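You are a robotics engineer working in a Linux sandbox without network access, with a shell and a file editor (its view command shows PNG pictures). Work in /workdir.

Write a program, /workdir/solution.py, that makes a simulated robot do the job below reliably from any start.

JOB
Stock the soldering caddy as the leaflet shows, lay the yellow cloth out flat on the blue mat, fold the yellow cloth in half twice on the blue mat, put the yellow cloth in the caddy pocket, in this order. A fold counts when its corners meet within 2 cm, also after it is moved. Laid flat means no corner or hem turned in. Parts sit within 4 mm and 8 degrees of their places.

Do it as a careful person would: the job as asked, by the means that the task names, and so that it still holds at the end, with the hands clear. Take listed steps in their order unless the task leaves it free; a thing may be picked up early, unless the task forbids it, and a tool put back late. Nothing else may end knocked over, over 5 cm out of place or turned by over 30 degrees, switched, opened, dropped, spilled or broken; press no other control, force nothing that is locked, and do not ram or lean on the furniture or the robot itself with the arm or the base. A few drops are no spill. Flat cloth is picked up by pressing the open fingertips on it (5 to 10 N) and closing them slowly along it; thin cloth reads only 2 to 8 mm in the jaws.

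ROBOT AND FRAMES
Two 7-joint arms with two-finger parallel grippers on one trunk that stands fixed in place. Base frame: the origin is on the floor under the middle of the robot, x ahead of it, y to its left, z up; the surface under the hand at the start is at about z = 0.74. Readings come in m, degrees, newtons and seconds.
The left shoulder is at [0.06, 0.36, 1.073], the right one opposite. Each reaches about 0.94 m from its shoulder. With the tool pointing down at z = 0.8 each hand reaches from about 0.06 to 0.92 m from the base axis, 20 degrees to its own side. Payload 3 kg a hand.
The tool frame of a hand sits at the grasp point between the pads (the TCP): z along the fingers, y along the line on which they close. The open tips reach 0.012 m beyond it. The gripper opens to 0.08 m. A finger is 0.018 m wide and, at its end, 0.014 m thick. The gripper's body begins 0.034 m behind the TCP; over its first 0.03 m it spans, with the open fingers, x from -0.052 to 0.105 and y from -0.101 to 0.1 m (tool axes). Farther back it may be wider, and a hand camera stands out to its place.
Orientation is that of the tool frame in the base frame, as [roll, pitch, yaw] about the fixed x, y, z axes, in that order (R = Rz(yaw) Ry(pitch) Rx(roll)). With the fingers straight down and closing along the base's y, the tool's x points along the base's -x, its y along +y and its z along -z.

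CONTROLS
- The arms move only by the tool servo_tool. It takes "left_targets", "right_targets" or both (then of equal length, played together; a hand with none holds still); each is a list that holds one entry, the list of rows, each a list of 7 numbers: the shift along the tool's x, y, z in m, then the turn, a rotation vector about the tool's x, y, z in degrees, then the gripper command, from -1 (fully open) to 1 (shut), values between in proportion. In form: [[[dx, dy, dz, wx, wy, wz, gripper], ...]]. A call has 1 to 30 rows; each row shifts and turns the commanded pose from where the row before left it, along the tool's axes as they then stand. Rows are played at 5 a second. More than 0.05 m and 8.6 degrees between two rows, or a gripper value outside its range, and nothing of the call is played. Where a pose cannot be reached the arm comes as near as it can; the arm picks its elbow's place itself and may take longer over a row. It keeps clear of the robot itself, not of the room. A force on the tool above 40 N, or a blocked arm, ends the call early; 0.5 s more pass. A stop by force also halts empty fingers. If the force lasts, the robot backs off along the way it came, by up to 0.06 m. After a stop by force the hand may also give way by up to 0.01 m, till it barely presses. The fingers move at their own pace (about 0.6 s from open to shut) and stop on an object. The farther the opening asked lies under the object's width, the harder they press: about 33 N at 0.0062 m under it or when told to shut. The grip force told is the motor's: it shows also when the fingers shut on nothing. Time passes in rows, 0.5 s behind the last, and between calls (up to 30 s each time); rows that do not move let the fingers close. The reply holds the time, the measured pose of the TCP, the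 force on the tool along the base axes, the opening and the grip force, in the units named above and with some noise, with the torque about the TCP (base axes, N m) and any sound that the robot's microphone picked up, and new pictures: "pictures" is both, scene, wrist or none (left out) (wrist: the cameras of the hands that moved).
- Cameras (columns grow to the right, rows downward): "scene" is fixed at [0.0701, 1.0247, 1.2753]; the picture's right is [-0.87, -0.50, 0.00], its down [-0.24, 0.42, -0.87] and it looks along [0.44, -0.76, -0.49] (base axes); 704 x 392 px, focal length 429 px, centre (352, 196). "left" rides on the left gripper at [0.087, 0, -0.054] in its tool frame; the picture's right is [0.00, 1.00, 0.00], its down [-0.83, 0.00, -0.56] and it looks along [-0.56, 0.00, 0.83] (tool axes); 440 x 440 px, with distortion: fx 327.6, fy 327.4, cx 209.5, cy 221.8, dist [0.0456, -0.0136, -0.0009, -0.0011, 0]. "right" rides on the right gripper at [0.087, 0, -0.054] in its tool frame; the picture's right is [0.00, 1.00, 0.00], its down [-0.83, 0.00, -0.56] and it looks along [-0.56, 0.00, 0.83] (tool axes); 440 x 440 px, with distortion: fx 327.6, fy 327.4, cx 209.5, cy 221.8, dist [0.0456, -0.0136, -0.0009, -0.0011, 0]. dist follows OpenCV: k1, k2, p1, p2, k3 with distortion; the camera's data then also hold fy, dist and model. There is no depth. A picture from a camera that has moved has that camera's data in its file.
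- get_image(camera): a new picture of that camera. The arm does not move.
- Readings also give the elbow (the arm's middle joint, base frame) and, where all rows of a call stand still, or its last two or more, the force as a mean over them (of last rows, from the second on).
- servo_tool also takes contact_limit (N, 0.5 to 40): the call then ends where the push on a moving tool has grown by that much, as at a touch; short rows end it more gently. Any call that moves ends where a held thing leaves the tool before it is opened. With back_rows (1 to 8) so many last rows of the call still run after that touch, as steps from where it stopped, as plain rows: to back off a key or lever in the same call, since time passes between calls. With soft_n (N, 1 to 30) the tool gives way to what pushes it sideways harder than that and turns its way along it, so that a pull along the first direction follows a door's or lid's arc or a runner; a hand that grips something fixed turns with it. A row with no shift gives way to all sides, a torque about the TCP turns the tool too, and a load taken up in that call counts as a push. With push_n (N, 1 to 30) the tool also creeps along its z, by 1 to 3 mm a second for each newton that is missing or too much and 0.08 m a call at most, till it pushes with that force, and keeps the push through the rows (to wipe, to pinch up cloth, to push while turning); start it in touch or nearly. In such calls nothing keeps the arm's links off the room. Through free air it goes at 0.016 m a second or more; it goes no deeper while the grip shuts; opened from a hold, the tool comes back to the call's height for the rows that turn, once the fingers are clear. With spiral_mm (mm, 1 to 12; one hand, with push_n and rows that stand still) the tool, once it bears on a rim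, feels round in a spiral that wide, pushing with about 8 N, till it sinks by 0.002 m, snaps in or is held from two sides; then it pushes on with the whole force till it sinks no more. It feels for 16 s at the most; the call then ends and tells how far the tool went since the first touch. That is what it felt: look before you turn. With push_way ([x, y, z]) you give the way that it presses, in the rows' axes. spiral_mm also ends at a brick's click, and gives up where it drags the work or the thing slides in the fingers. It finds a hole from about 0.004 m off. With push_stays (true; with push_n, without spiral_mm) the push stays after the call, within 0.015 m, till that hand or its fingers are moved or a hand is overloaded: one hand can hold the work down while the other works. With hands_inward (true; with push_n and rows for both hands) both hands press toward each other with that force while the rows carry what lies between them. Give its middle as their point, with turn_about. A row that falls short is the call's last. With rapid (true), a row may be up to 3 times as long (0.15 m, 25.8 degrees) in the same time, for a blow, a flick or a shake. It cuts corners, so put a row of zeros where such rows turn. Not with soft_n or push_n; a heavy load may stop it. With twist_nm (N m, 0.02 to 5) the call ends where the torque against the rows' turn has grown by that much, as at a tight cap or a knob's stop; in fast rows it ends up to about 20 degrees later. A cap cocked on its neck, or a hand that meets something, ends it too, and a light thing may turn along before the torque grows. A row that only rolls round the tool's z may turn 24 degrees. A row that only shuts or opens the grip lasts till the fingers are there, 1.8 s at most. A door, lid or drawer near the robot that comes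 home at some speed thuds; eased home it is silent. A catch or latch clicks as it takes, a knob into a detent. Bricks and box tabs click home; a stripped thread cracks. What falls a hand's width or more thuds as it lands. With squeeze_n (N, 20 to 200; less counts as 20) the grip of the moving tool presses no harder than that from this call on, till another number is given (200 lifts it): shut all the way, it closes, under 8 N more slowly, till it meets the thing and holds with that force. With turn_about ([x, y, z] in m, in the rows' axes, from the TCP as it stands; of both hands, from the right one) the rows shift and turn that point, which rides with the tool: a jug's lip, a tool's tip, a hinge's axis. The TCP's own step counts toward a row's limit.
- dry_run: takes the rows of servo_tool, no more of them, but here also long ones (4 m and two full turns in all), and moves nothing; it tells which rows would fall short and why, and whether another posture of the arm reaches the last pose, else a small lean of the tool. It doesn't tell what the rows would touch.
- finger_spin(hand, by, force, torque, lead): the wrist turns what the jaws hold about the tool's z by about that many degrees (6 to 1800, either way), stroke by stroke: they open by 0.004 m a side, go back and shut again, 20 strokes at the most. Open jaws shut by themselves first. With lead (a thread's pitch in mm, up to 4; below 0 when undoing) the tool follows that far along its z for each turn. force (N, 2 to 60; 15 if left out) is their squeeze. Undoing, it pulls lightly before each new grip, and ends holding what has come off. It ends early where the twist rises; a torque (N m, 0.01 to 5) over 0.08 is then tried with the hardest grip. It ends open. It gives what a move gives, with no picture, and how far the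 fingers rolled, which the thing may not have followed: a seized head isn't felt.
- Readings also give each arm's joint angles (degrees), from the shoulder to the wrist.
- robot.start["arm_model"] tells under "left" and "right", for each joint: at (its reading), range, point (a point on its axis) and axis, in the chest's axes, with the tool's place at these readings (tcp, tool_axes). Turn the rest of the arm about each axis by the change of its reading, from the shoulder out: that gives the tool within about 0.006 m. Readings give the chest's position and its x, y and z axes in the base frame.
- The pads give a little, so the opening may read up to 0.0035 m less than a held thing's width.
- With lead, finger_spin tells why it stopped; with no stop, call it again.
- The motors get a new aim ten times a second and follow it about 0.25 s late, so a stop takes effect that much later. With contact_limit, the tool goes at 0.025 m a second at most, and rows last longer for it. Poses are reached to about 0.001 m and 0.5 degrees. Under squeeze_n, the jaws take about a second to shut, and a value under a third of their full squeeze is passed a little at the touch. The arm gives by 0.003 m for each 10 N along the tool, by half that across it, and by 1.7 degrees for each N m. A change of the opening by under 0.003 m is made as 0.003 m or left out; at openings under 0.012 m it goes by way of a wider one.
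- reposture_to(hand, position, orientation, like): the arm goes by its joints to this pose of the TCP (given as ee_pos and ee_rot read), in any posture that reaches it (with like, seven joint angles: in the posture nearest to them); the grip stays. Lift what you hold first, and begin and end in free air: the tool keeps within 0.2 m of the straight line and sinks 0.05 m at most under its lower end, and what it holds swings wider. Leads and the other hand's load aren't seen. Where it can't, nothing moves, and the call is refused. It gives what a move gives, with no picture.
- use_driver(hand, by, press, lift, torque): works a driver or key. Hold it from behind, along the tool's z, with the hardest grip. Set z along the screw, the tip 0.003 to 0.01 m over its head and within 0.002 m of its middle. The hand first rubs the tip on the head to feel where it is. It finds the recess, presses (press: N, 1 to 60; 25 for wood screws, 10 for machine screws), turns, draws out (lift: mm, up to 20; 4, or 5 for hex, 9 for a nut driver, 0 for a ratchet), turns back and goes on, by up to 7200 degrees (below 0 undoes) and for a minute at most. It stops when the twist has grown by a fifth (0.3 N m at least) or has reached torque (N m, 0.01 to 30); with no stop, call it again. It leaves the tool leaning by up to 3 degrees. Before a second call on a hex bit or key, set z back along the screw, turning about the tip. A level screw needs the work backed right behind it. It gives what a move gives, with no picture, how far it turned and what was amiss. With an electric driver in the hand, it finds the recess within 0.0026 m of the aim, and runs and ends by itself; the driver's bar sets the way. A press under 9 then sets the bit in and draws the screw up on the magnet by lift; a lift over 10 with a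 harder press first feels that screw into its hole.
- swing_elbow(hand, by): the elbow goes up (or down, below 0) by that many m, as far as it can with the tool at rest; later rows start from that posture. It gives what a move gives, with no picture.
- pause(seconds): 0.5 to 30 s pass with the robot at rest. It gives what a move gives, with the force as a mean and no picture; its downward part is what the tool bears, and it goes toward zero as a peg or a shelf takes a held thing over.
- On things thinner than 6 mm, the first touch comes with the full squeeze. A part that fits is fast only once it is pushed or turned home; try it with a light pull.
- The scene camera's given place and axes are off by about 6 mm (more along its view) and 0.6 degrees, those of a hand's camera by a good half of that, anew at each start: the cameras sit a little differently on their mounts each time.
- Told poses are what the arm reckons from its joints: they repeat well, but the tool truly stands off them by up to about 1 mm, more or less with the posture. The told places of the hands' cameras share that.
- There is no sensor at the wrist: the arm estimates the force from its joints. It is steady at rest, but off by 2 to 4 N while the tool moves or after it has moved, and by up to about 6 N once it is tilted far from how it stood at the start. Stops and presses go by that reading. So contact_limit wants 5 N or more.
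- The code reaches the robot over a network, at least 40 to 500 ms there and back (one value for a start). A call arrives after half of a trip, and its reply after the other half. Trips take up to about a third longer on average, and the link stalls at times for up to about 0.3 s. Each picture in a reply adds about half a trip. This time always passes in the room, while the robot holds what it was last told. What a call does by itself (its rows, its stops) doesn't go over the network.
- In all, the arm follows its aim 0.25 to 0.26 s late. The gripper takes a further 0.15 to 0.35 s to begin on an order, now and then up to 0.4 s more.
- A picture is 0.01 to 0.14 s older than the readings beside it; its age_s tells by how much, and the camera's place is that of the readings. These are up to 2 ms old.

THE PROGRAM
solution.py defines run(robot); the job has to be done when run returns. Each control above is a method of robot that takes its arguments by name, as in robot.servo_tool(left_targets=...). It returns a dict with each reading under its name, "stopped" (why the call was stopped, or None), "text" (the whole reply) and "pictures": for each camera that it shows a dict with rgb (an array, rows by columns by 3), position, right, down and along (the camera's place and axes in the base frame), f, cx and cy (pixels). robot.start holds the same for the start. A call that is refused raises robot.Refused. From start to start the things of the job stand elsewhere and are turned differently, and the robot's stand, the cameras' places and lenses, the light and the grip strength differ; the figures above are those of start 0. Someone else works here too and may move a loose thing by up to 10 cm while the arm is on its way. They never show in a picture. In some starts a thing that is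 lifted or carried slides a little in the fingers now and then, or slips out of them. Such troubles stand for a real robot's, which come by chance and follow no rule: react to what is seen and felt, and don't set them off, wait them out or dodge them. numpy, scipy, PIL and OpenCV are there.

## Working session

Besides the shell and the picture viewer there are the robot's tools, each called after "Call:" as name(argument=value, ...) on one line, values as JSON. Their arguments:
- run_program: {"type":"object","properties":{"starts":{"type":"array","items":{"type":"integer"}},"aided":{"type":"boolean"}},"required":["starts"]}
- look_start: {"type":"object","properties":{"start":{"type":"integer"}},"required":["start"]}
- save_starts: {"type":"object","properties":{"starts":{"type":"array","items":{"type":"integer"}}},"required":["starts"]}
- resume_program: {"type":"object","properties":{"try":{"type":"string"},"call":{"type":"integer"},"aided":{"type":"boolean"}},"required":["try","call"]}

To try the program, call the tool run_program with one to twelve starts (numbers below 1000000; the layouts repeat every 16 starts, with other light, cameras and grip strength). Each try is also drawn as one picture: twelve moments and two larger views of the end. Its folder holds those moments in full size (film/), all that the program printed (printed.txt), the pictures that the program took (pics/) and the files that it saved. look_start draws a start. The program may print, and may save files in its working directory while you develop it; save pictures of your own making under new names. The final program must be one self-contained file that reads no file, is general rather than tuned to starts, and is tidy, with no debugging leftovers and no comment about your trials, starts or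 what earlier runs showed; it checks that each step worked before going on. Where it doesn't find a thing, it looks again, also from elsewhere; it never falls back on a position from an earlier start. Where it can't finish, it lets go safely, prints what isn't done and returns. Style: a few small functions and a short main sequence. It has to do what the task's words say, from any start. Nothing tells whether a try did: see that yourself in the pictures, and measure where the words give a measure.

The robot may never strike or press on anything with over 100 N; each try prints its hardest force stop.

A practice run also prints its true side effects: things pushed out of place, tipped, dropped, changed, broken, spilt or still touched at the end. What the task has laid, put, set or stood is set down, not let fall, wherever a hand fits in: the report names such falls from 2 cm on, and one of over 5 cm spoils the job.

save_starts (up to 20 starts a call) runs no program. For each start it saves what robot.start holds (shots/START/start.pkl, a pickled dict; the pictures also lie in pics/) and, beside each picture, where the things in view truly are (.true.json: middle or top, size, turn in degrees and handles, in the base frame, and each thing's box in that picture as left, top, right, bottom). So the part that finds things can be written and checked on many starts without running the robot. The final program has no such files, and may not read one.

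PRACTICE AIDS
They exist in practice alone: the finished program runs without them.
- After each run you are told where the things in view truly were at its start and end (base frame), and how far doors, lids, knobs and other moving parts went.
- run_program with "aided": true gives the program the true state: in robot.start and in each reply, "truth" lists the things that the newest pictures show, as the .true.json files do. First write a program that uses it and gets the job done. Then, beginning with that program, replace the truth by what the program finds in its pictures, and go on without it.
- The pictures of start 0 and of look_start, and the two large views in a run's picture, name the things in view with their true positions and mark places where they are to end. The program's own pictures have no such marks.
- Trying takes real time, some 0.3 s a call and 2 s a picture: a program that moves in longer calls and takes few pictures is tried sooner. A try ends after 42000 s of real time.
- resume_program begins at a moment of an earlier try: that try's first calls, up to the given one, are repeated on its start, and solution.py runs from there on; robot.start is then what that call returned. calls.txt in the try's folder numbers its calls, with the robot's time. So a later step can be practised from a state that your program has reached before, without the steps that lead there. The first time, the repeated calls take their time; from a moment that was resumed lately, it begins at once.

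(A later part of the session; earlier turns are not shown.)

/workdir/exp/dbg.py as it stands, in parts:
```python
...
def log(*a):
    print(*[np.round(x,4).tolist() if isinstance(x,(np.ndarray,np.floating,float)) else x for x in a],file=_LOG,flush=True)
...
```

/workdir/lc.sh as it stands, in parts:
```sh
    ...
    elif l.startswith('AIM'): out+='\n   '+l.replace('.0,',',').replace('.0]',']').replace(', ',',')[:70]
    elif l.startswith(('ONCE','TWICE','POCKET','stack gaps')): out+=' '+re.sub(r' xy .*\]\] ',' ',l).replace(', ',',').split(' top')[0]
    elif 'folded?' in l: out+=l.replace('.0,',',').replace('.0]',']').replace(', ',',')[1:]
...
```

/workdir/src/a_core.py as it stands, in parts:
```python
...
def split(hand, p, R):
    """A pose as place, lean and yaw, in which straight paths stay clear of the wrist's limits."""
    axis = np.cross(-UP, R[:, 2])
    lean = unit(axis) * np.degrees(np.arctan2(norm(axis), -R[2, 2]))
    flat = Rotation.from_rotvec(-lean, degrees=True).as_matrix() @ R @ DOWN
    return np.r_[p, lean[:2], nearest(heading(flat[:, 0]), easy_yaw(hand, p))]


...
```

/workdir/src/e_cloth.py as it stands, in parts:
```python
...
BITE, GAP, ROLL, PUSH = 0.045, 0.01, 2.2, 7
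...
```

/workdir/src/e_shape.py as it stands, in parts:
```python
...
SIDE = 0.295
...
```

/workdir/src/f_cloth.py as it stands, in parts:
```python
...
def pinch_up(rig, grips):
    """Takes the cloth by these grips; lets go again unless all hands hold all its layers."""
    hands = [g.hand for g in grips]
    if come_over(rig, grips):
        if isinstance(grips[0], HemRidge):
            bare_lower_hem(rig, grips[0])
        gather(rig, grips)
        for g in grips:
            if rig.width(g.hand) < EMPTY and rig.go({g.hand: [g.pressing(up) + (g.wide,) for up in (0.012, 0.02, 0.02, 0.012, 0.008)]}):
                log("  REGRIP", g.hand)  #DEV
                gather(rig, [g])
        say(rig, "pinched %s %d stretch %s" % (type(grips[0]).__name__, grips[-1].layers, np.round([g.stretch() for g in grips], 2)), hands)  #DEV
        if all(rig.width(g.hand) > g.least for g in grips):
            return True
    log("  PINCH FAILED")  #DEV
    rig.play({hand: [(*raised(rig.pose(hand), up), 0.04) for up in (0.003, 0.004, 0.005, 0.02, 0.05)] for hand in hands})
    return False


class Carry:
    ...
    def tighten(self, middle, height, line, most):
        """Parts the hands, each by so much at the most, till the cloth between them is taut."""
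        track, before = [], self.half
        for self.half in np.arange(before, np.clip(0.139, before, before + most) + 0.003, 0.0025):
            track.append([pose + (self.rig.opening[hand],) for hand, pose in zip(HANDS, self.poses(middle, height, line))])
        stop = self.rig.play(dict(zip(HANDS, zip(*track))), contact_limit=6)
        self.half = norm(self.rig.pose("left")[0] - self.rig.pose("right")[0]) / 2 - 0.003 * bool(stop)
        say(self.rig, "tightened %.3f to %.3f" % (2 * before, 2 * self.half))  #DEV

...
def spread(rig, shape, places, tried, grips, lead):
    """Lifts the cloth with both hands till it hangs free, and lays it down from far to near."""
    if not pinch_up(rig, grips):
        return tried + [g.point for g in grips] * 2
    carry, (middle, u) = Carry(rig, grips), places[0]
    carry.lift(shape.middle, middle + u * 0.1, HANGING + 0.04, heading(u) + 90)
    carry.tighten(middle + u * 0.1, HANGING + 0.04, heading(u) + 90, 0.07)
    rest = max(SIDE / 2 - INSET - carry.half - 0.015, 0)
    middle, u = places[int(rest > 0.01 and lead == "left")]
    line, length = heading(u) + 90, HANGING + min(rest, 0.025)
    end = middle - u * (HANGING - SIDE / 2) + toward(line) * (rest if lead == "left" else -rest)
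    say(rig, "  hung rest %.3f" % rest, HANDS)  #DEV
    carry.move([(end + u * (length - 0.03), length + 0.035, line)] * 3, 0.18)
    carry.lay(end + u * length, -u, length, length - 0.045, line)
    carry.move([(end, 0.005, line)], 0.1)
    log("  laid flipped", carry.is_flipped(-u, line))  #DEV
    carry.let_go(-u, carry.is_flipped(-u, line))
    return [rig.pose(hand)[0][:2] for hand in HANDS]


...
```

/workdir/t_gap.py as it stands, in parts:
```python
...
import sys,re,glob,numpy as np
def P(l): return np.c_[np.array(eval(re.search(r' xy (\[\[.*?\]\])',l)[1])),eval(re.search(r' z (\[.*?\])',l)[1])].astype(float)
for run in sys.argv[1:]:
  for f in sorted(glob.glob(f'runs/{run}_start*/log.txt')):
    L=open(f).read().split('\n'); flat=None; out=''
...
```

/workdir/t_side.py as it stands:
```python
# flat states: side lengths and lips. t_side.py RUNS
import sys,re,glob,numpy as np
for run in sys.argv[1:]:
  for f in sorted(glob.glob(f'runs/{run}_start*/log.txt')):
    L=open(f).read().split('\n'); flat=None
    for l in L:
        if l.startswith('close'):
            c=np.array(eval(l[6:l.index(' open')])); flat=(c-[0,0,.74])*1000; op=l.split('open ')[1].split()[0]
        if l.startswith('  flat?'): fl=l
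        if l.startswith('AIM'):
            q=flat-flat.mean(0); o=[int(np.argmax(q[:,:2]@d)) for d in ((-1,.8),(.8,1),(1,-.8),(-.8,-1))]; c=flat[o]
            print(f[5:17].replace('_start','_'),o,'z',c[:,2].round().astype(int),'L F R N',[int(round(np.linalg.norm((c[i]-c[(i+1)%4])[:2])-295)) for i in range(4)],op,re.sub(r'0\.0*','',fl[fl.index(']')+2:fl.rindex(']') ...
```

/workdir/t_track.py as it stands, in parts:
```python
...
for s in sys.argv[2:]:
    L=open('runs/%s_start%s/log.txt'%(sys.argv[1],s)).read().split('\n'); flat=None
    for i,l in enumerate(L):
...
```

View /workdir/v/m.png

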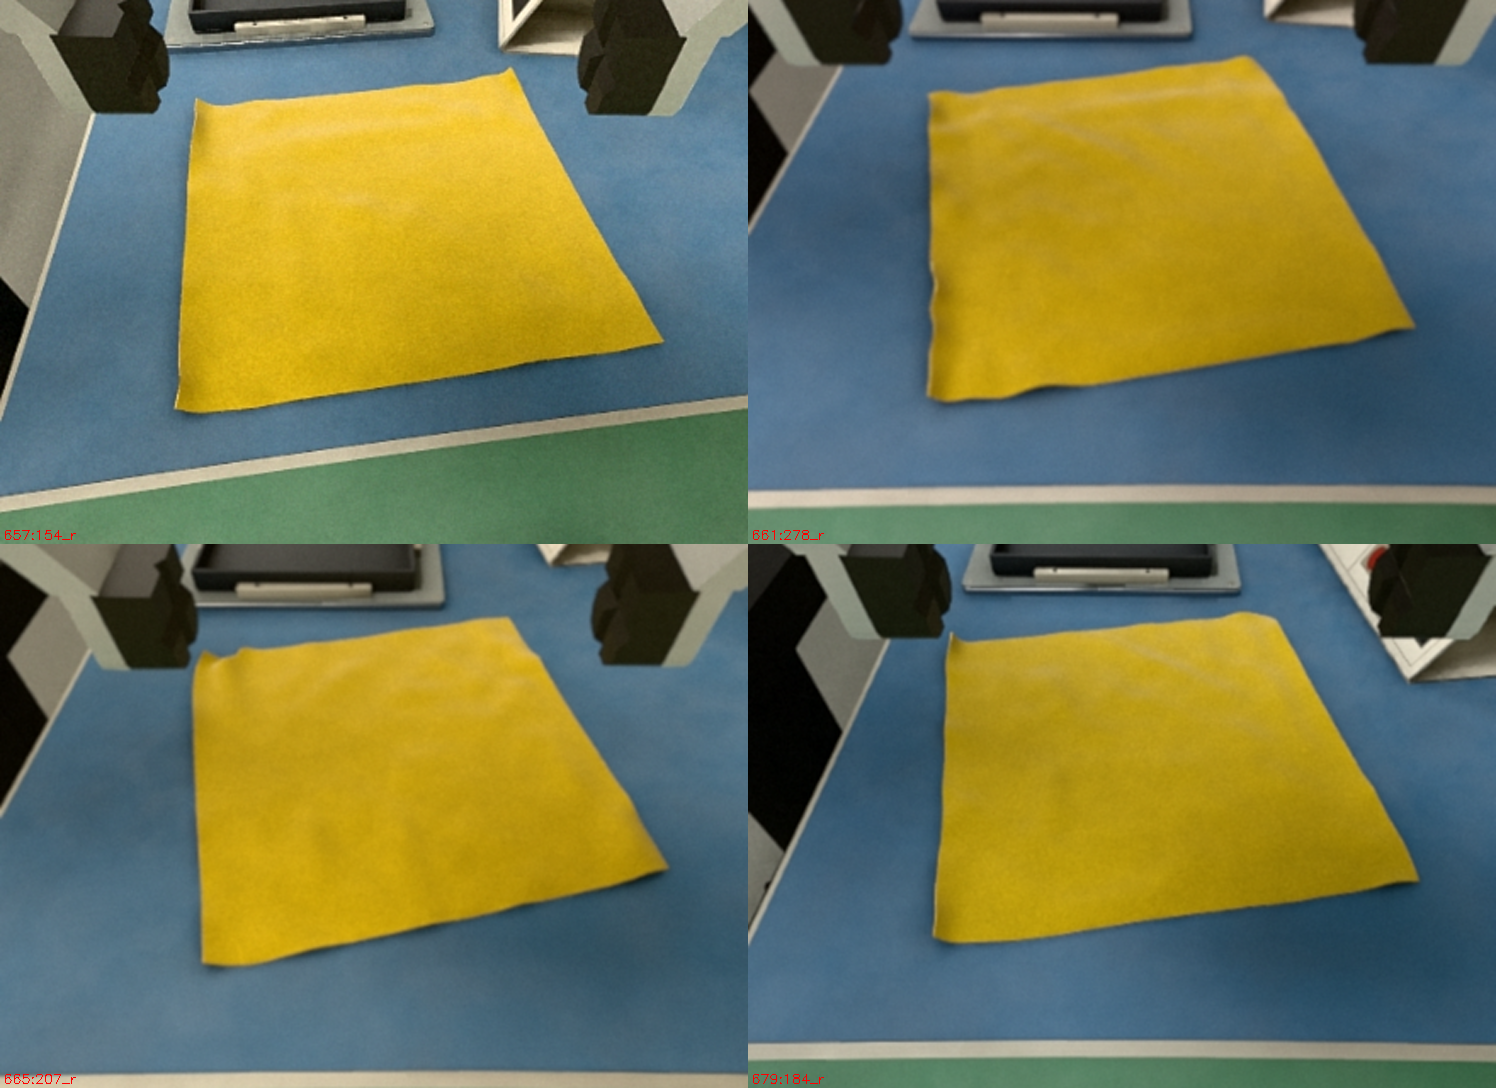

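```bash
cd /workdir && cat > t_track2.py <<'E'
# layers through fold 2 and the pocket, relative to the inner layers. t_track2.py RUN starts
import sys,re,numpy as np
def P(l): return np.c_[np.array(eval(re.search(r' xy (\[\[.*?\]\])',l)[1])),eval(re.search(r' z (\[.*?\])',l)[1])].astype(float)
for s in sys.argv[2:]:
    L=open('runs/%s_start%s/log.txt'%(sys.argv[1],s)).read().split('\n'); flat=None; on=False
    for l in L:
        if l.startswith('close'):
            c=np.array(eval(l[6:l.index(' open')]))
            if float(l.split('open ')[1].split()[0])>.85: flat=(c-[0,0,.74])*1000; on=False
        if l.startswith('ONCE'):
            q=flat-flat.mean(0); o=[int(np.argmax(q[:,:2]@d)) for d in ((-1,.8),(.8,1),(1,-.8),(-.8,-1))]; on=True; print(s,flat[o,2].round().astype(int))
        elif on and l.startswith(('hanging','draped','TWICE','POCKET','stack gaps','down','carried')):
            c=P(l)[o]; h=0
            if not l.startswith(('POCKET','down','carried')): h=np.radians(float([k for k in L if k.startswith('  place')][-1].split('] ')[1].split()[0]))
            A=np.array([[np.cos(h),-np.sin(h)],[np.sin(h),np.cos(h)]]); q=np.c_[(c[:,:2]-c[1:3,:2].mean(0))@A,c[:,2]-(c[1:3,2].mean() if l.startswith(('hang','carr')) else 0)].round().astype(int)
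            print('   %-8s'%l.split()[0],*[k+str(q[:,i].tolist()).replace(', ',',').ljust(18) for i,k in enumerate('uvz')])
E
python3 t_track2.py 038 593 595 623; python3 t_track2.py 039 650 653; python3 t_track2.py 040 656 657 679
```

```text
593 [3 4 1 5]
   hanging  u[21,8,-8,-15]      v[-9,2,-2,-8]       z[8,0,0,8]         
   TWICE    u[-2,2,-2,-13]      v[-7,2,-2,-5]       z[10,1,1,1]        
   stack    u[0,2,-2,-13]       v[-8,2,-2,-5]       z[9,2,1,1]         
   carried  u[17,7,-7,-9]       v[-6,0,0,-6]        z[7,-1,1,3]        
   down     u[6,6,-6,-14]       v[-6,2,-2,-6]       z[21,15,15,15]     
   POCKET   u[5,6,-6,-14]       v[-8,0,0,-4]        z[22,15,15,15]     
595 [18 10  2  7]
   hanging  u[19,7,-7,-18]      v[-20,1,-1,-12]     z[4,-2,2,0]        
   TWICE    u[4,2,-2,-4]        v[-15,0,0,-13]      z[31,28,4,1]       
   stack    u[1,4,-4,-8]        v[-14,-1,1,-14]     z[28,23,4,1]       
   carried  u[21,3,-3,-14]      v[-8,2,-2,-10]      z[10,-2,2,-2]      
   down     u[-4,3,-3,-12]      v[-12,2,-2,-10]     z[46,34,21,15]     
   POCKET   u[-3,3,-3,-12]      v[-11,1,-1,-9]      z[45,34,21,15]     
623 [ 9  1  1 10]
   hanging  u[14,15,-15,-13]    v[-2,1,-1,-17]      z[8,0,0,4]         
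   TWICE    u[-2,2,-2,-12]      v[-2,1,-1,-14]      z[12,8,1,1]        
   stack    u[-8,2,-2,-11]      v[-2,0,0,-14]       z[14,8,1,1]        
   carried  u[-6,0,0,6]         v[-8,0,0,-16]       z[8,4,-4,-4]       
   down     u[21,22,-22,-20]    v[30,36,-36,-18]    z[22,19,16,17]     
   POCKET   u[24,24,-24,-22]    v[30,34,-34,-17]    z[21,20,15,16]     
650 [14  1  1 12]
   hanging  u[46,9,-9,-38]      v[-25,-3,3,-25]     z[14,0,0,6]        
   TWICE    u[3,1,-1,-10]       v[-24,-1,1,-20]     z[8,10,1,1]        
   TWICE    u[-5,2,-2,-17]      v[-5,-2,2,-18]      z[16,10,1,1]       
   stack    u[-7,3,-3,-19]      v[2,-1,1,-18]       z[14,8,1,1]        
   carried  u[16,7,-7,-25]      v[2,-2,2,-18]       z[19,1,-1,-5]      
   down     u[-14,0,0,0]        v[7,0,0,-18]        z[29,23,15,15]     
   POCKET   u[-12,0,0,0]        v[6,0,0,-18]        z[30,23,15,15]     
653 [ 5  1  1 14]
   hanging  u[21,17,-17,-25]    v[-10,-1,1,-13]     z[8,0,0,10]        
   TWICE    u[-2,1,-1,-11]      v[-9,1,-1,-15]      z[11,6,1,1]        
   stack    u[-8,1,-1,-16]      v[0,0,0,-9]         z[10,3,1,1]        
   carried  u[16,13,-13,-20]    v[2,0,0,-23]        z[18,1,-1,2]       
   down     u[-12,2,-2,-8]      v[3,1,-1,-19]       z[23,18,15,15]     
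   POCKET   u[-11,2,-2,-8]      v[2,0,0,-20]        z[24,18,15,15]     
653 [ 8  6  5 14]
   hanging  u[12,5,-5,-31]      v[-12,-2,2,-11]     z[-2,5,-5,3]       
   TWICE    u[5,-5,5,-7]        v[-10,-4,4,0]       z[23,21,3,1]       
   TWICE    u[7,-4,4,-13]       v[-10,-2,2,2]       z[21,18,2,1]       
656 [16  1  2  1]
   hanging  u[25,19,-19,-27]    v[-19,-1,1,-16]     z[8,2,-2,12]       
   draped   u[0,2,-2,-16]       v[-25,-2,2,-11]     z[21,9,1,2]        
   TWICE    u[-4,2,-2,-16]      v[-20,-1,1,-11]     z[22,9,1,2]        
   stack    u[-6,2,-2,-20]      v[-22,-4,4,-8]      z[20,13,1,2]       
   carried  u[21,24,-24,-30]    v[-13,-6,6,-10]     z[18,6,-6,4]       
   down     u[-16,2,-2,-30]     v[-18,-2,2,10]      z[38,23,16,15]     
   POCKET   u[-15,2,-2,-30]     v[-18,-4,4,10]      z[37,25,16,15]     
657 [11 14  1 11]
   hanging  u[29,8,-8,-21]      v[2,6,-6,-6]        z[-1,-1,1,5]       
   draped   u[1,0,0,-15]        v[4,6,-6,4]         z[20,1,1,1]        
   TWICE    u[-3,0,0,-14]       v[7,6,-6,4]         z[19,1,1,1]        
   stack    u[-6,0,0,-16]       v[7,4,-4,4]         z[16,1,1,1]        
   carried  u[29,11,-11,-8]     v[5,-8,8,-4]        z[16,2,-2,2]       
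   down     u[-11,2,-2,-21]     v[-2,-11,11,8]      z[34,15,15,15]     
   POCKET   u[-10,2,-2,-22]     v[-2,-11,11,7]      z[33,16,15,15]     
679 [14  1  2 13]
   hanging  u[32,14,-14,-38]    v[-30,-1,1,-19]     z[7,3,-3,12]       
   draped   u[1,0,0,-25]        v[-19,0,0,-1]       z[19,14,1,1]       
   TWICE    u[1,1,-1,-26]       v[-18,-1,1,-1]      z[17,14,1,1]       
   stack    u[-9,1,-1,-28]      v[-5,-2,2,2]        z[20,11,1,1]       
   carried  u[12,6,-6,-26]      v[-11,-10,10,3]     z[16,2,-2,13]      
   down     u[-12,1,-1,-29]     v[-6,-8,8,18]       z[34,27,15,15]     
   POCKET   u[-12,1,-1,-29]     v[-6,-8,8,20]       z[35,27,15,15]     
```

```bash
cd /workdir
cat > t_conv.py <<'E'
# flatten sequences. t_conv.py RUNS
import sys,re,glob
for run in sys.argv[1:]:
  for f in sorted(glob.glob(f'runs/{run}_start*/log.txt')):
    out=''
    for l in open(f):
        if l.startswith('state'): out+=' %d'%round(100*float(l.split('open ')[1].split()[0]))
        elif l.startswith('  sweep'): out+='s'
        elif l.startswith('  plan'): out+={'left':'l','right':'r'}.get(l.split()[2],'')
        elif l.startswith('tightened') and not out.endswith('*'): out+='' if float(l.split()[3])>.25 else 'p'
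        elif 'laid flipped' in l: out+='F' if 'True' in l else 'N'
        elif 'PINCH FAILED' in l: out+='x'
        elif l.startswith('AIM'): out+='' if out.endswith('*') else '*'
        elif l.startswith('  fetch'): out+='B'
    print(f[5:17].replace('_start','_'),out)
E
python3 t_conv.py 038 039 040; diff src/f_cloth_039.py src/f_cloth.py | head -150 | cut -c1-170 | grep '^<'
```

```text
038_576  32 32lpF 46rpF 52s 48lpF 70rF 96*
038_578  29 29s 32rx 33lF 50lx 47rpN 44s 27s 32lF 39lN
038_580  32 32rpN 72rpF 86rF 100rN 98*x 95rN 90rF 32s
038_582  24 24s 32lpN 31s 37lpF 56lpF 96lpF 83lpF 69lpF 57s
038_593  28 28s 54lpN 67lpF 93rN 97*
038_595  22 22s 36lpF 58lpF 98lpF 97*
038_600  25 25s 30s 36lpN 53lpF 96rF 96lpF 98rF 99*
038_602  28 28s 49lpN 84rF 94* 31lpF 36lpN 41rpF 70rN 89rN
038_619  20 20s 36rpN 37rpN 30s 47rpN 55rpF 81rpN 72rN 91rF
038_623  31 31s 38lpF 49lpF 88rN 96rF 98rN 90rN 96*
038_631  25 25s 30s 38lpN 83rpF 98* 29s 35lpN 52rN 95rF
038_637  27 27s 36lpN 42rF 91rN 33s 33rx 31lN 54rF 66rF
039_640  32 32lF 40rpF 64rF 36s 38rN 44s 45lpF 67lF 92rF 99*xx 26s 41rF 87rpF 74rN 94rpF
039_641  28 28s 47lpF 55lF 50rN 91rF 98* 28B 27B 35rF 45lpF 70lpF 98rF 100*
039_642  29 29s 36lpF 99*x 49s 34rpF 50rF 97* 29B 31lpF 65rpF 69lpF 95rF 98* 52s 34rpF
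039_643  22 22s 35lpF 51rF 97*x 46s 34lpF 32lpF 48s 31rpF 66rN 79rpN 75rpF 81rpF 59rpF 83rpF 88*
039_644  32 32rF 47lpF 75rx 75lpN 75sx 75lpN 61lpN 67s 65rpN 52rx 52s 38rpF 42lpF 57rF 52lpN 22s 34rF 29sx 29sx 30s 37lx 37lpF
039_646  24 24s 36lN 52lpF 58lpN 66lpF 63lpN 35s 31lx 29s 34lpF 35s 39lpF 71rpF 97*x 46s 40rF 49s 49lF
039_648  25 25s 33lpN 47lpF 55lpF 71lpN 71lpN 70s 56rpF 54rF 45s 62lx 62lpF 48s 38rpF 39rpF 78rpF 59rF 40s 58rx 58lpN
039_650  28 28s 37lpF 52rF 100*x
039_651  20 20s 36lpN 46lF 56rpF 73rF 99*xx 24s 34lF 70lpF 66lF 82lpF 97* 27sx 28s 40rpF
039_652  29 29s 55rF 66rpF 98*xx 25s 32lpF 38rpF 64lpF 85rpF 95rpF 93rF 96rF
039_653  27 27s 35lpF 42rpF 86rF 100* 27B 38s 35lpF 68rF 97*xx 25s 40rpF 94rF
039_655  31 31s 36lpF 49rF 96* 29s 29s 36rpF 37rF 47s 38rpF 91lF 99*x 46s 32lpF 82rF
040_656  32 32 32lF 34rF 38s 53lpF 56lpF 61lpF 65rF 89lF 99lF 97* 26B 37s 38lF
040_657  28 28 28s 37lpF 49lF 85lF 98* 28B 28s 28s 35lpF 43lpF 59s 37lpF 44lpF 53rpF
040_660  32 32 32rF 51rpF 45rN 34s 28s 38rpF 32lpF 36s 42lpF 65lF 98lF 99*
040_661  27 27 27s 31lF 34lpF 46lpN 49rpF 87lN 92lF 98lF 99* 27s 34lF
040_662  24 24 24s 33lpN 33lF 62lpF 60lpF 75lpF 83lpF 80rF 66rpF 93lN 95s 45lpF 65lpF
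040_665  26 26 26s 37lpF 42rpF 95rpF 87lN 98* 27s 34lpF 46rpF 75lpF 86rF 96lpF
040_674  29 29 29s 32lpF 40lpF 44lF 52lF 96lF 95lF 97* 25B 25B 41lpF 72lpF
040_679  25 25 25s 26s 44lpF 47s 31lpF 55lF 99* 27B 41lF 38s 43lpF 85lpF 94rpF
040_680  25 25 25s 35lpN 44rpF 93rpF 82rF 97lF 97*x 48s 36lpF 38lpF 41lF 50rpF 77rpF 94lpF
040_682  28 28 28s 35lpF 37rpF 48lpF 31s 46lpF 68lF 97*x 45s 33lF 59lpF 71rF 93lF
040_686  25 25 25s 35lF 34rpF 55rpN 59rpN 60rpN 60s 60lpF 59lF 78lpF 78lx 74s 38rpF 56s 52lpF
040_687  31 31 31s 40rpN 43rF 45lpF 45lpF 62lF 36s 39lF 46rpF 62lpF 69lpF 62rpF 64s 49lpF 48lpF
< BITE, GAP, INSET = 0.045, 0.008, 0.009
<     def __init__(self, hand, point, normal, to_partner, layers=1, lean=None, bite=BITE):
<         self.calm, self.least = (-0.2, EMPTY) if layers == 1 else (0.0, FOURFOLD)
<         self.wide, self.calm, self.least = RIDGE, 0.02, EMPTY
<     """Presses the open fingers on the cloth and shuts them slowly."""
<     hands, least = [g.hand for g in grips], 0.01 + THICK * grips[-1].layers
<         if not stop or max(rig.width(hand) for hand in hands) < 0.02:
<     rig.play({hand: [(*raised(rig.pose(hand), 0.001), 0)] * 4 for hand in hands}, pictures=PICS)
<             track.append([pose + (0,) for pose in self.poses(middle, height, line)])
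<     def lay(self, hem, way, length, laid, line, floor=0.0, drag=0.05):
<         """Lays so much of the hanging length along a way, the trailing hem ending at a place."""
<         top = floor + length
<         stages = [(hem - way * drag, top + 0.012), (hem - way * (drag - 0.04), top - 0.008), (hem + way * (laid + 0.025), top - laid - 0.01)]
<     def let_go(self, way, flipped, wide=BITE + GAP):
<     return min(x.min() - 0.005, y.min() + 0.405, terrain.room(np.c_[corners, [MAT + 0.003] * 4]).min() - 0.012)
<         yield from (terrain.room_for_hand(pose, 0.03) + 0.01 for pose in poses)
<     grips = edge_grips(corners[1], corners[2], u)
<     yield from grip_margins(terrain, grips)
<     yield from carry_margins(terrain, grips, heading(u) + 90, [(middle - u * 0.11, 0.01, 0.06), (middle + u * 0.17, 0.27, 0.12)])
<         if -5 < line < 175:
<             worth += 1.2 * shape.area / SIDE ** 2 * all(g.normal @ toward(line - 90) > 0 for g in grips)
< def spread(rig, shape, place, tried, grips, lead):
<     carry, (middle, u) = Carry(rig, grips), place
<     line, length = heading(u) + 90, SIDE - BITE
<     carry.lift(shape.middle, middle + u * 0.1, length + 0.04, line)
<     carry.tighten(middle + u * 0.1, length + 0.04, line, 0.07)
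<     end = middle - u * (length - SIDE / 2) + toward(line) * (rest if lead == "left" else -rest)
<     length += min(rest, 0.025)
<         if look == 2 or not 0.005 + 0.003 * look < missing.max() < 0.04:
<             for i in (i for i in ends if missing[i] > 0.005):
< def lay_flat(rig, terrain, place):
<             shape = smooth(rig, terrain, shape, place[1])
<             corners = shape.corners(place[1])
<             tried = spread(rig, shape, place, tried, *plan)
< def drape(rig, grips, hem, way, drag):
```

```bash
cd /workdir && f=runs/040_start657/calls.txt; sed -n 1,2p $f | cut -c1-200; awk '{print}' $f | cut -c1-110 | sed -n 62,112p
```

```text
1 1.3 s servo_tool
2 5.5 s servo_tool
62 144.8 s servo_tool
63 146.7 s servo_tool
64 152.1 s servo_tool
65 153.5 s servo_tool
66 158.7 s servo_tool
67 160.0 s servo_tool
68 163.6 s servo_tool
69 166.8 s servo_tool
70 167.0 s get_image
71 171.8 s servo_tool
72 175.1 s servo_tool
73 177.2 s servo_tool
74 181.3 s servo_tool
75 184.5 s servo_tool
76 189.9 s servo_tool
77 193.6 s servo_tool
78 194.9 s servo_tool
79 199.7 s servo_tool
80 201.8 s servo_tool
81 205.0 s servo_tool
82 206.2 s servo_tool
83 209.9 s servo_tool
84 213.1 s servo_tool
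85 213.3 s get_image
86 217.0 s servo_tool
87 220.3 s servo_tool
88 222.5 s servo_tool
89 226.5 s servo_tool
90 229.1 s servo_tool
91 232.2 s servo_tool
92 236.3 s servo_tool
93 237.9 s servo_tool
94 239.3 s servo_tool
95 244.1 s servo_tool
96 245.5 s servo_tool
97 248.7 s servo_tool
98 249.8 s servo_tool
99 254.1 s servo_tool
100 258.1 s servo_tool
101 260.2 s reposture_to
102 260.4 s get_image
103 262.4 s servo_tool
104 263.3 s servo_tool
105 265.6 s servo_tool
106 266.0 s get_image
107 269.5 s servo_tool
108 272.2 s servo_tool
109 273.6 s servo_tool
110 276.3 s servo_tool
111 278.1 s reposture_to
112 281.8 s servo_tool
```

```bash
cd /workdir && cat exp/res.py exp/r7.py t_res.py ed.py; grep -n 'SETUP\|place\|SIDE\|^close\|wipe' runs/040_start657/log.txt | head -12 | cut -c1-220; sed -n 112,135p runs/040_start657/calls.txt | tr '\n' ';'; cat src/b_view.py
```

```text
SETUP={505: ([0.4837, 0.2051, 0.772], [-0.0011, 0.0002, 0.0012, -0.0005, -0.0054, 0.0058], [0.0047, -0.0024, -0.0041, -0.0055, -0.002, 0.0009]), 454: ([0.5336, 0.1554, 0.772], [0.0014, 0.0011, -0.0052, 0.0022, 0.0024, -0.0003], [0.0025, 0.0003, 0.0121, -0.0009, 0.0041, -0.0075]), 488: ([0.4337, 0.2558, 0.772], [0.0034, 0.0004, 0.0014, -0.0045, 0.0054, -0.0036], [-0.0033, 0.0009, 0.0008, -0.0036, 0.0012, 0.0013]), 448: ([0.5845, 0.2049, 0.7719], [0.0008, 0.0039, -0.0049, 0.0014, 0.0062, -0.0022], [-0.0023, -0.0076, -0.0006, -0.0045, 0.0029, -0.0027]), 474: ([0.485, 0.1556, 0.772], [-0.0022, -0.0052, -0.0053, 0.0037, 0.0035, 0.0013], [-0.0028, 0.0028, 0.0016, -0.0092, 0.004, -0.0001]), 450: ([0.5345, 0.3552, 0.772], [-0.0014, -0.0026, -0.0019, 0.0005, -0.0028, -0.001], [-0.0023, -0.0025, 0.0029, -0.0025, 0.0078, 0.0026]), 511: ([0.434, 0.2059, 0.772], [0.0045, -0.0002, 0.0031, -0.0058, -0.0002, 0.0054], [-0.0023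, 0.0023, -0.0014, 0.0032, 0.0003, -0.0009]), 468: ([0.4355, 0.2543, 0.7719], [0.0001, -0.0021, -0.0049, -0.0026, 0.003, -0.001], [0.0037, 0.0001, 0.0069, -0.0011, 0.0051, -0.0009]), 509: ([0.5357, 0.2051, 0.7719], [-0.0018, -0.0007, 0.0019, -0.0007, 0.0065, 0.0054], [0.001, 0.0016, 0.0128, -0.0054, 0.003, 0.0086]), 465: ([0.535, 0.3051, 0.7719], [0.001, 0.0019, -0.0032, -0.0063, -0.0025, 0.0079], [0.0041, -0.0004, 0.0077, -0.0035, 0.004, 0.0063]), 491: ([0.5348, 0.2554, 0.772], [0.0017, -0.0005, -0.0023, -0.0076, -0.0006, 0.0074], [0.0006, -0.0002, 0.0043, -0.0086, 0.0052, 0.0006]), 483: ([0.4843, 0.2061, 0.7719], [0.0009, 0.0019, -0.0027, -0.0065, -0.0017, -0.0012], [-0.0004, 0.0046, -0.0067, 0.0003, 0.0017, -0.002])}
SETUP.update({515: ([0.4851, 0.2061, 0.7719], [0.0008, -0.0036, -0.008, 0.0015, -0.0019, 0.0039], [-0.0012, -0.0019, 0.0011, -0.0001, 0.003, 0.0013]), 520: ([0.4346, 0.2544, 0.772], [-0.0008, 0.0007, 0.0022, -0.0008, -0.0046, -0.0007], [-0.0012, -0.0007, -0.0019, -0.008, 0.0055, 0.0046]), 525: ([0.5348, 0.2051, 0.7719], [0.0018, 0.004, -0.0017, 0.0064, 0.0016, 0.0024], [0.0021, -0.0005, -0.0044, 0.0045, -0.0006, -0.0018]), 545: ([0.534, 0.3048, 0.7721], [-0.0008, 0.0004, 0.0018, 0.0022, 0.0007, -0.0013], [0.0012, -0.001, 0.0021, -0.0043, -0.0002, 0.0]), 533: ([0.4852, 0.2044, 0.772], [0.0011, -0.0003, 0.0016, -0.002, -0.004, 0.0035], [-0.002, 0.0002, 0.0028, -0.0037, 0.0072, 0.0034]), 551: ([0.4839, 0.2057, 0.772], [0.0002, -0.0027, 0.0015, -0.0024, 0.0003, 0.0008], [0.0014, -0.0041, 0.0048, -0.0008, -0.0009, 0.0041]), 562: ([0.5334, 0.3563, 0.772], [0.0014, -0.0047, -0.0043, 0.005, -0.0021, 0.0022], [-0.0047, 0.002, 0.0003, -0.0069, -0.003, -0.0057]), 566: ([0.5351, 0.1547, 0.772], [-0.0001, -0.0004, 0.0038, -0.0024, 0.0029, -0.004], [0.0023, -0.0034, -0.0016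, 0.0007, -0.0088, -0.0023]), 538: ([0.4842, 0.1558, 0.772], [-0.0019, 0.0002, 0.0004, -0.0078, 0.0002, 0.0021], [-0.0014, 0.0043, -0.0053, -0.0063, 0.0046, 0.0001]), 528: ([0.5858, 0.2051, 0.772], [-0.0006, -0.0001, -0.0097, -0.0021, -0.0034, -0.0058], [0.0005, -0.0005, 0.0046, -0.0082, -0.0002, -0.0028]), 548: ([0.4333, 0.2543, 0.7719], [0.0031, 0.0055, 0.0036, -0.0001, -0.0067, -0.0038], [-0.001, 0.0023, 0.0002, -0.0036, -0.0009, 0.0003]), 575: ([0.4345, 0.2049, 0.772], [0.0016, 0.0027, -0.001, 0.0035, 0.0006, 0.007], [-0.0004, -0.0002, 0.0004, 0.002, 0.0039, 0.0033])})
PICS='wrist'; TRIES=10; NEAT=NEAT2=.045; DIAGONAL=0
def resume(robot):
    rig=Rig(robot); v=rig.view('right'); b=np.array(TRUTH['yellow cloth']['centre'])
    key=START if START in SETUP else min(SETUP,key=lambda s:abs(s-MINE))
    c,rig.mount['left'],rig.mount['right']=map(np.array,SETUP[key]); import warnings; warnings.simplefilter('ignore'); bench=Bench((c,np.eye(3)),leaflet_parts(),[v]); bench.grey=np.array([90.,90,90])
    for p in bench.parts: p.pose=bench.seat(p,90)
    v.aim(rig.mount['right']); bench.note(v); bench.free=ndimage.minimum_filter1d(bench.free,25)
    log('resumed',START,key,_os.getcwd(),rig.now['t']); gaps('START')
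    return rig,bench,Terrain(bench,bench.solids())
def square(u):
    c=true()[:,:2]; m=c.mean(0); order=[int(np.argmax((c-m)@(a*u+b*across(u)))) for a,b in ((-1,1),(1,1),(1,-1),(-1,-1))]; c=c[order]
    return c,unit(c[1]+c[2]-c[0]-c[3]),order
MINE=525
MINE=525
def run(robot):
    rig,bench,terrain=resume(robot)
    shape=cloth_in(rig.view('right'),.003); log(shape.mismatch(toward(55),SIDE,SIDE/2))
    place=best_place(terrain, range(0, 41, 10), stack_margins, 0.29)
    corners=fold_again(rig,terrain,shape,toward(55),place)
    if corners is None: corners=cloth_in(rig.view('right'),.005).corners(place[1])
    into_pocket(rig,terrain,corners)
    rig.lift(HANDS,.16); park(rig,bench,'left')
    rig.travel('right',*in_reach('right',*camera_at(above(bench.pocket-[0,.06],.36),70,22))); rig.view('right'); gaps('POCKET'); log(bench.pocket); say(rig,'END')
# smoke test of a resume experiment
from fake import *
s=491; r=Fake(s,[]); f='runs/033_start525/pics/178_right.png'
r.get_image=lambda camera:{'pictures':{camera:shot(f)}}
del r.start['truth']; r.n.pop('truth')
S.TRUTH['yellow cloth']={'own_corners':[[.38,-.08,.741],[.67,-.08,.741],[.67,-.37,.741],[.38,-.37,.741]],'lies_open':1,'top_z':.75,'centre':[.5,-.2,.74]}
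S.run(r); print(r.calls,r.n['t']); print('\n'.join(l[:150] for l in open('/tmp/off/log.txt').read().split('\n') if 'gaps' not in l and 'close' not in l)[-1500:])
def sub(f,a,b,n=1):
    s=open(f).read(); assert s.count(a)>=1,(f,a); assert n==0 or s.count(a)==n,(f,a,s.count(a)); open(f,'w').write(s.replace(a,b))
def swap(f,name,new):
    """replace a top-level function or a method (by its def line's start)"""
    import re
    s=open(f).read(); i=s.index(name); i=s.rfind('\n',0,i)+1; ind=len(s[i:])-len(s[i:].lstrip(' '))
    m=re.search(r'\n+(?= {0,%d}[^ \n])'%ind,s[i:]); j=i+m.start() if m else len(s.rstrip('\n'))
    open(f,'w').write(s[:i]+new.strip('\n')+s[j:])
19:SETUP 657 ([0.5354, 0.3046, 0.7719], [0.0005, 0.0027, -0.0028, 0.0004, 0.0038, -0.0037], [-0.0024, 0.0, -0.0041, -0.0052, -0.0066, -0.0017])
23:  place [0.235, -0.235] 2.0 [0.017, 0.196, 0.041, 0.198, 0.081, 0.041, 0.496, 0.371, 0.234, 0.016, 0.042, 0.251, 0.166, 0.234, 0.178, 0.202, 0.097, 0.208, 0.278, 0.353, 0.364]
24:  place [0.2, -0.24] -15.0 [0.023, 0.313, 0.416, 0.036, 0.037, 0.024, 0.26, 0.095, 0.234, 0.118, 0.246, 0.064, 0.286, 0.283, 0.435, 0.441]
25:  place [0.195, -0.205] 48.0 [0.035, 0.148, 0.11, 0.054, 0.098, 0.071, 0.202, 0.102, 0.198, 0.278, 0.824, 0.036, 0.18, 0.197, 0.085, 0.206]
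26:  place [0.27, -0.18] 40.0 [0.065, 0.207, 0.139, 0.044, 0.108, 0.076, 0.215, 0.086, 0.069, 0.053, 0.1, 0.2, 0.21, 0.069, 0.144, 0.208]
60:close [[0.447, -0.071, 0.755], [0.459, -0.363, 0.756], [0.743, -0.357, 0.741], [0.723, -0.066, 0.754]] open 0.98 top 0.756 
62:  wipe right [0.4454, -0.3682] 0.0646 0.0149
64:  wipe left [0.4341, -0.0729] 0.0569 0.0147
66:close [[0.439, -0.071, 0.751], [0.449, -0.366, 0.751], [0.743, -0.357, 0.741], [0.723, -0.066, 0.754]] open 0.99 top 0.754 
69:SIDE t 299.5 real 1470 | r [0.558, -0.4215, 0.9923] F [-0.6, 1.4, -1.5] w 0.0801
79:close [[0.588, -0.026, 0.757], [0.391, -0.246, 0.753], [0.386, -0.247, 0.744], [0.584, -0.027, 0.741]] open 0.52 top 0.757 
90:close [[0.635, -0.063, 0.759], [0.629, -0.072, 0.741], [0.646, -0.07, 0.741], [0.638, -0.062, 0.741]] open 0.27 top 0.76 
112 281.8 s servo_tool;113 284.4 s servo_tool;114 285.7 s servo_tool;115 289.2 s servo_tool;116 290.1 s servo_tool;117 291.1 s servo_tool;118 294.0 s servo_tool;119 296.0 s reposture_to;120 296.2 s get_image;121 299.5 s servo_tool;122 299.8 s get_image;123 301.8 s servo_tool;124 304.4 s servo_tool;125 306.5 s servo_tool;126 315.1 s servo_tool;127 316.6 s servo_tool;128 321.2 s servo_tool;129 323.3 s servo_tool;130 325.9 s servo_tool;131 327.4 s servo_tool;132 331.4 s servo_tool;133 332.7 s servo_tool;134 336.7 s servo_tool;135 339.2 s servo_tool;# ---------------------------------------------------------------- seeing

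class View:
    """A hand camera's picture; mount corrects the camera's told place (shift and turn, in its own axes)."""

    def __init__(self, shot, mount, fingers=()):
        self.shot, self.fingers = shot, fingers
        self.rgb = cv2.GaussianBlur(shot["rgb"].astype(np.float32), (0, 0), 0.6)
        self.K = np.array([[shot["f"], 0, shot["cx"]], [0, shot.get("fy", shot["f"]), shot["cy"]], [0, 0, 1]])
        self.dist = np.array(shot.get("dist", np.zeros(5)), float)
        self.aim(mount)

    def aim(self, mount):
        told = np.c_[self.shot["right"], self.shot["down"], self.shot["along"]]
        self.R = (Rotation.from_matrix(told) * Rotation.from_rotvec(mount[3:])).as_matrix()
        self.at = self.shot["position"] + told @ mount[:3]

    def pixels(self, points):
        c = (points - self.at) @ self.R
        x, y = (np.clip(c[..., i] / np.maximum(c[..., 2], 1e-6), -1.5, 1.5) for i in (0, 1))
        k1, k2, p1, p2, _ = self.dist
        r2 = x * x + y * y
        gain = 1 + r2 * (k1 + k2 * r2)
        u = x * gain + 2 * p1 * x * y + p2 * (r2 + 2 * x * x)
        v = y * gain + p1 * (r2 + 2 * y * y) + 2 * p2 * x * y
        return np.stack([u * self.K[0, 0] + self.K[0, 2], v * self.K[1, 1] + self.K[1, 2]], -1)

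    def on_level(self, pixels, z):
        flat = cv2.undistortPoints(np.array(pixels, float).reshape(-1, 1, 2), self.K, self.dist)[:, 0]
        rays = np.c_[flat, np.ones(len(flat))] @ self.R.T
        return self.at + rays * ((z - self.at[2]) / rays[:, 2:])

    def scale(self, point):
        """Pixels a metre at a point."""
        return self.K[0, 0] / max((point - self.at) @ self.R[:, 2], 0.05)

    def covered_by(self, solids, wider=0):
        """The pixels behind convex solids, each given by its corners."""
        mask = np.zeros(self.rgb.shape[:2], np.uint8)
        for corners in solids:
            cv2.fillConvexPoly(mask, cv2.convexHull(np.int32(self.pixels(corners) * 16)), 1, shift=4)
        return cv2.dilate(mask, np.ones((2 * wider + 1,) * 2)) > 0


def camera_at(place, yaw=0.0, pitch=34.0):
    """The tool pose that puts the hand's camera at a place; at the usual pitch it looks straight down."""
    R = tool(yaw, pitch)
    return place - R @ LENS, R


def sample(image, pixels, outside=0.0):
    """An image's values at an array of pixels."""
    image, places = np.float32(image), np.float32(pixels).reshape(-1, pixels.shape[-2], 2)
    values = cv2.remap(image, places, None, cv2.INTER_LINEAR, borderValue=(outside,) * 3)
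    return values.reshape(pixels.shape[:-1] + image.shape[2:])


def blurred(mask, sigma):
    return cv2.GaussianBlur(np.float32(mask), (0, 0), sigma)


def yellow(view):
    r, g, b = view.rgb.transpose(2, 0, 1)
    return (np.minimum(r, g) - b > 0.35 * r + 4) & (g > 0.62 * r) & (r > 0.9 * g)


def blue(view):
    r, g, b = view.rgb.transpose(2, 0, 1)
    return (b > 1.15 * r + 3) & (g > r)


def outline(view, solids):
    """Points round the silhouette of convex solids, with their outward normals in the picture."""
    points, normals = [], []
    for corners in solids:
        pixels = view.pixels(corners)
        hull = cv2.convexHull(np.float32(pixels), returnPoints=False)[:, 0]
        hull = np.r_[hull, hull[0]]
        sides = np.diff(pixels[hull], axis=0)
        along = np.r_[0, np.cumsum(norm(sides))]
        steps = np.linspace(0, along[-1], int(min(along[-1] / 3, 90)) + 3)[1:-1]
        points.append(np.stack([np.interp(steps, along, c) for c in corners[hull].T], 1))
        sides = sides[np.searchsorted(along, steps) - 1]
        normals.append(sides[:, ::-1] * [1, -1] / norm(sides)[:, None])
    points, normals = np.vstack(points), np.vstack(normals)
    outer = sample(view.covered_by(solids), view.pixels(points) + 2 * normals) < 0.5
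    return points[outer], normals[outer]


def edges(view, inside, solids, reach):
    """Where the picture has the solids' outline: its points, their true pixels, the normals and weights."""
    points, normals = outline(view, solids)
    if len(points):
        seen = ~np.isnan(sample(inside, view.pixels(points), np.nan))
        points, normals = points[seen], normals[seen]
    if not len(points):
        return points, normals, normals, np.zeros(0)
    steps, start = np.arange(-reach - 2, reach + 2.1, 0.5), view.pixels(points)
    lines = start[:, None] + normals[:, None] * steps[:, None]
    rgb, inside, steps = sample(view.rgb, lines), sample(inside, lines, np.nan), steps[4:-4]
    gate = np.nan_to_num(np.clip(inside[:, :-8] - inside[:, 8:], 0, 1))
    sharp = norm(rgb[:, 5:-3] - rgb[:, 3:-5]) * gate
    best = steps[np.argmax(sharp * np.exp(-(steps / reach) ** 2 / 2), 1)]
    peak = (sharp * (abs(steps - best[:, None]) < 1.6)) ** 3 + 1e-9
    shifts = peak @ steps / peak.sum(1)
    return points, start + normals * shifts[:, None], normals, np.clip(peak.max(1) ** (1 / 3) / 15 - 0.15, 0, 1)


def misfit(view, points, pixels, normals, weights):
    return ((view.pixels(points) - pixels) * normals).sum(1) * weights


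def best_fit(misfits, x, reach):
    """The numbers (in units of how far they may be off) that leave the least misfit, stray edges aside."""
    soft = max(reach / 5, 0.4)
    return least_squares(lambda x: np.r_[np.arcsinh(np.concatenate(misfits(x)) / soft) * soft, x], x, max_nfev=8, diff_step=None).x
```

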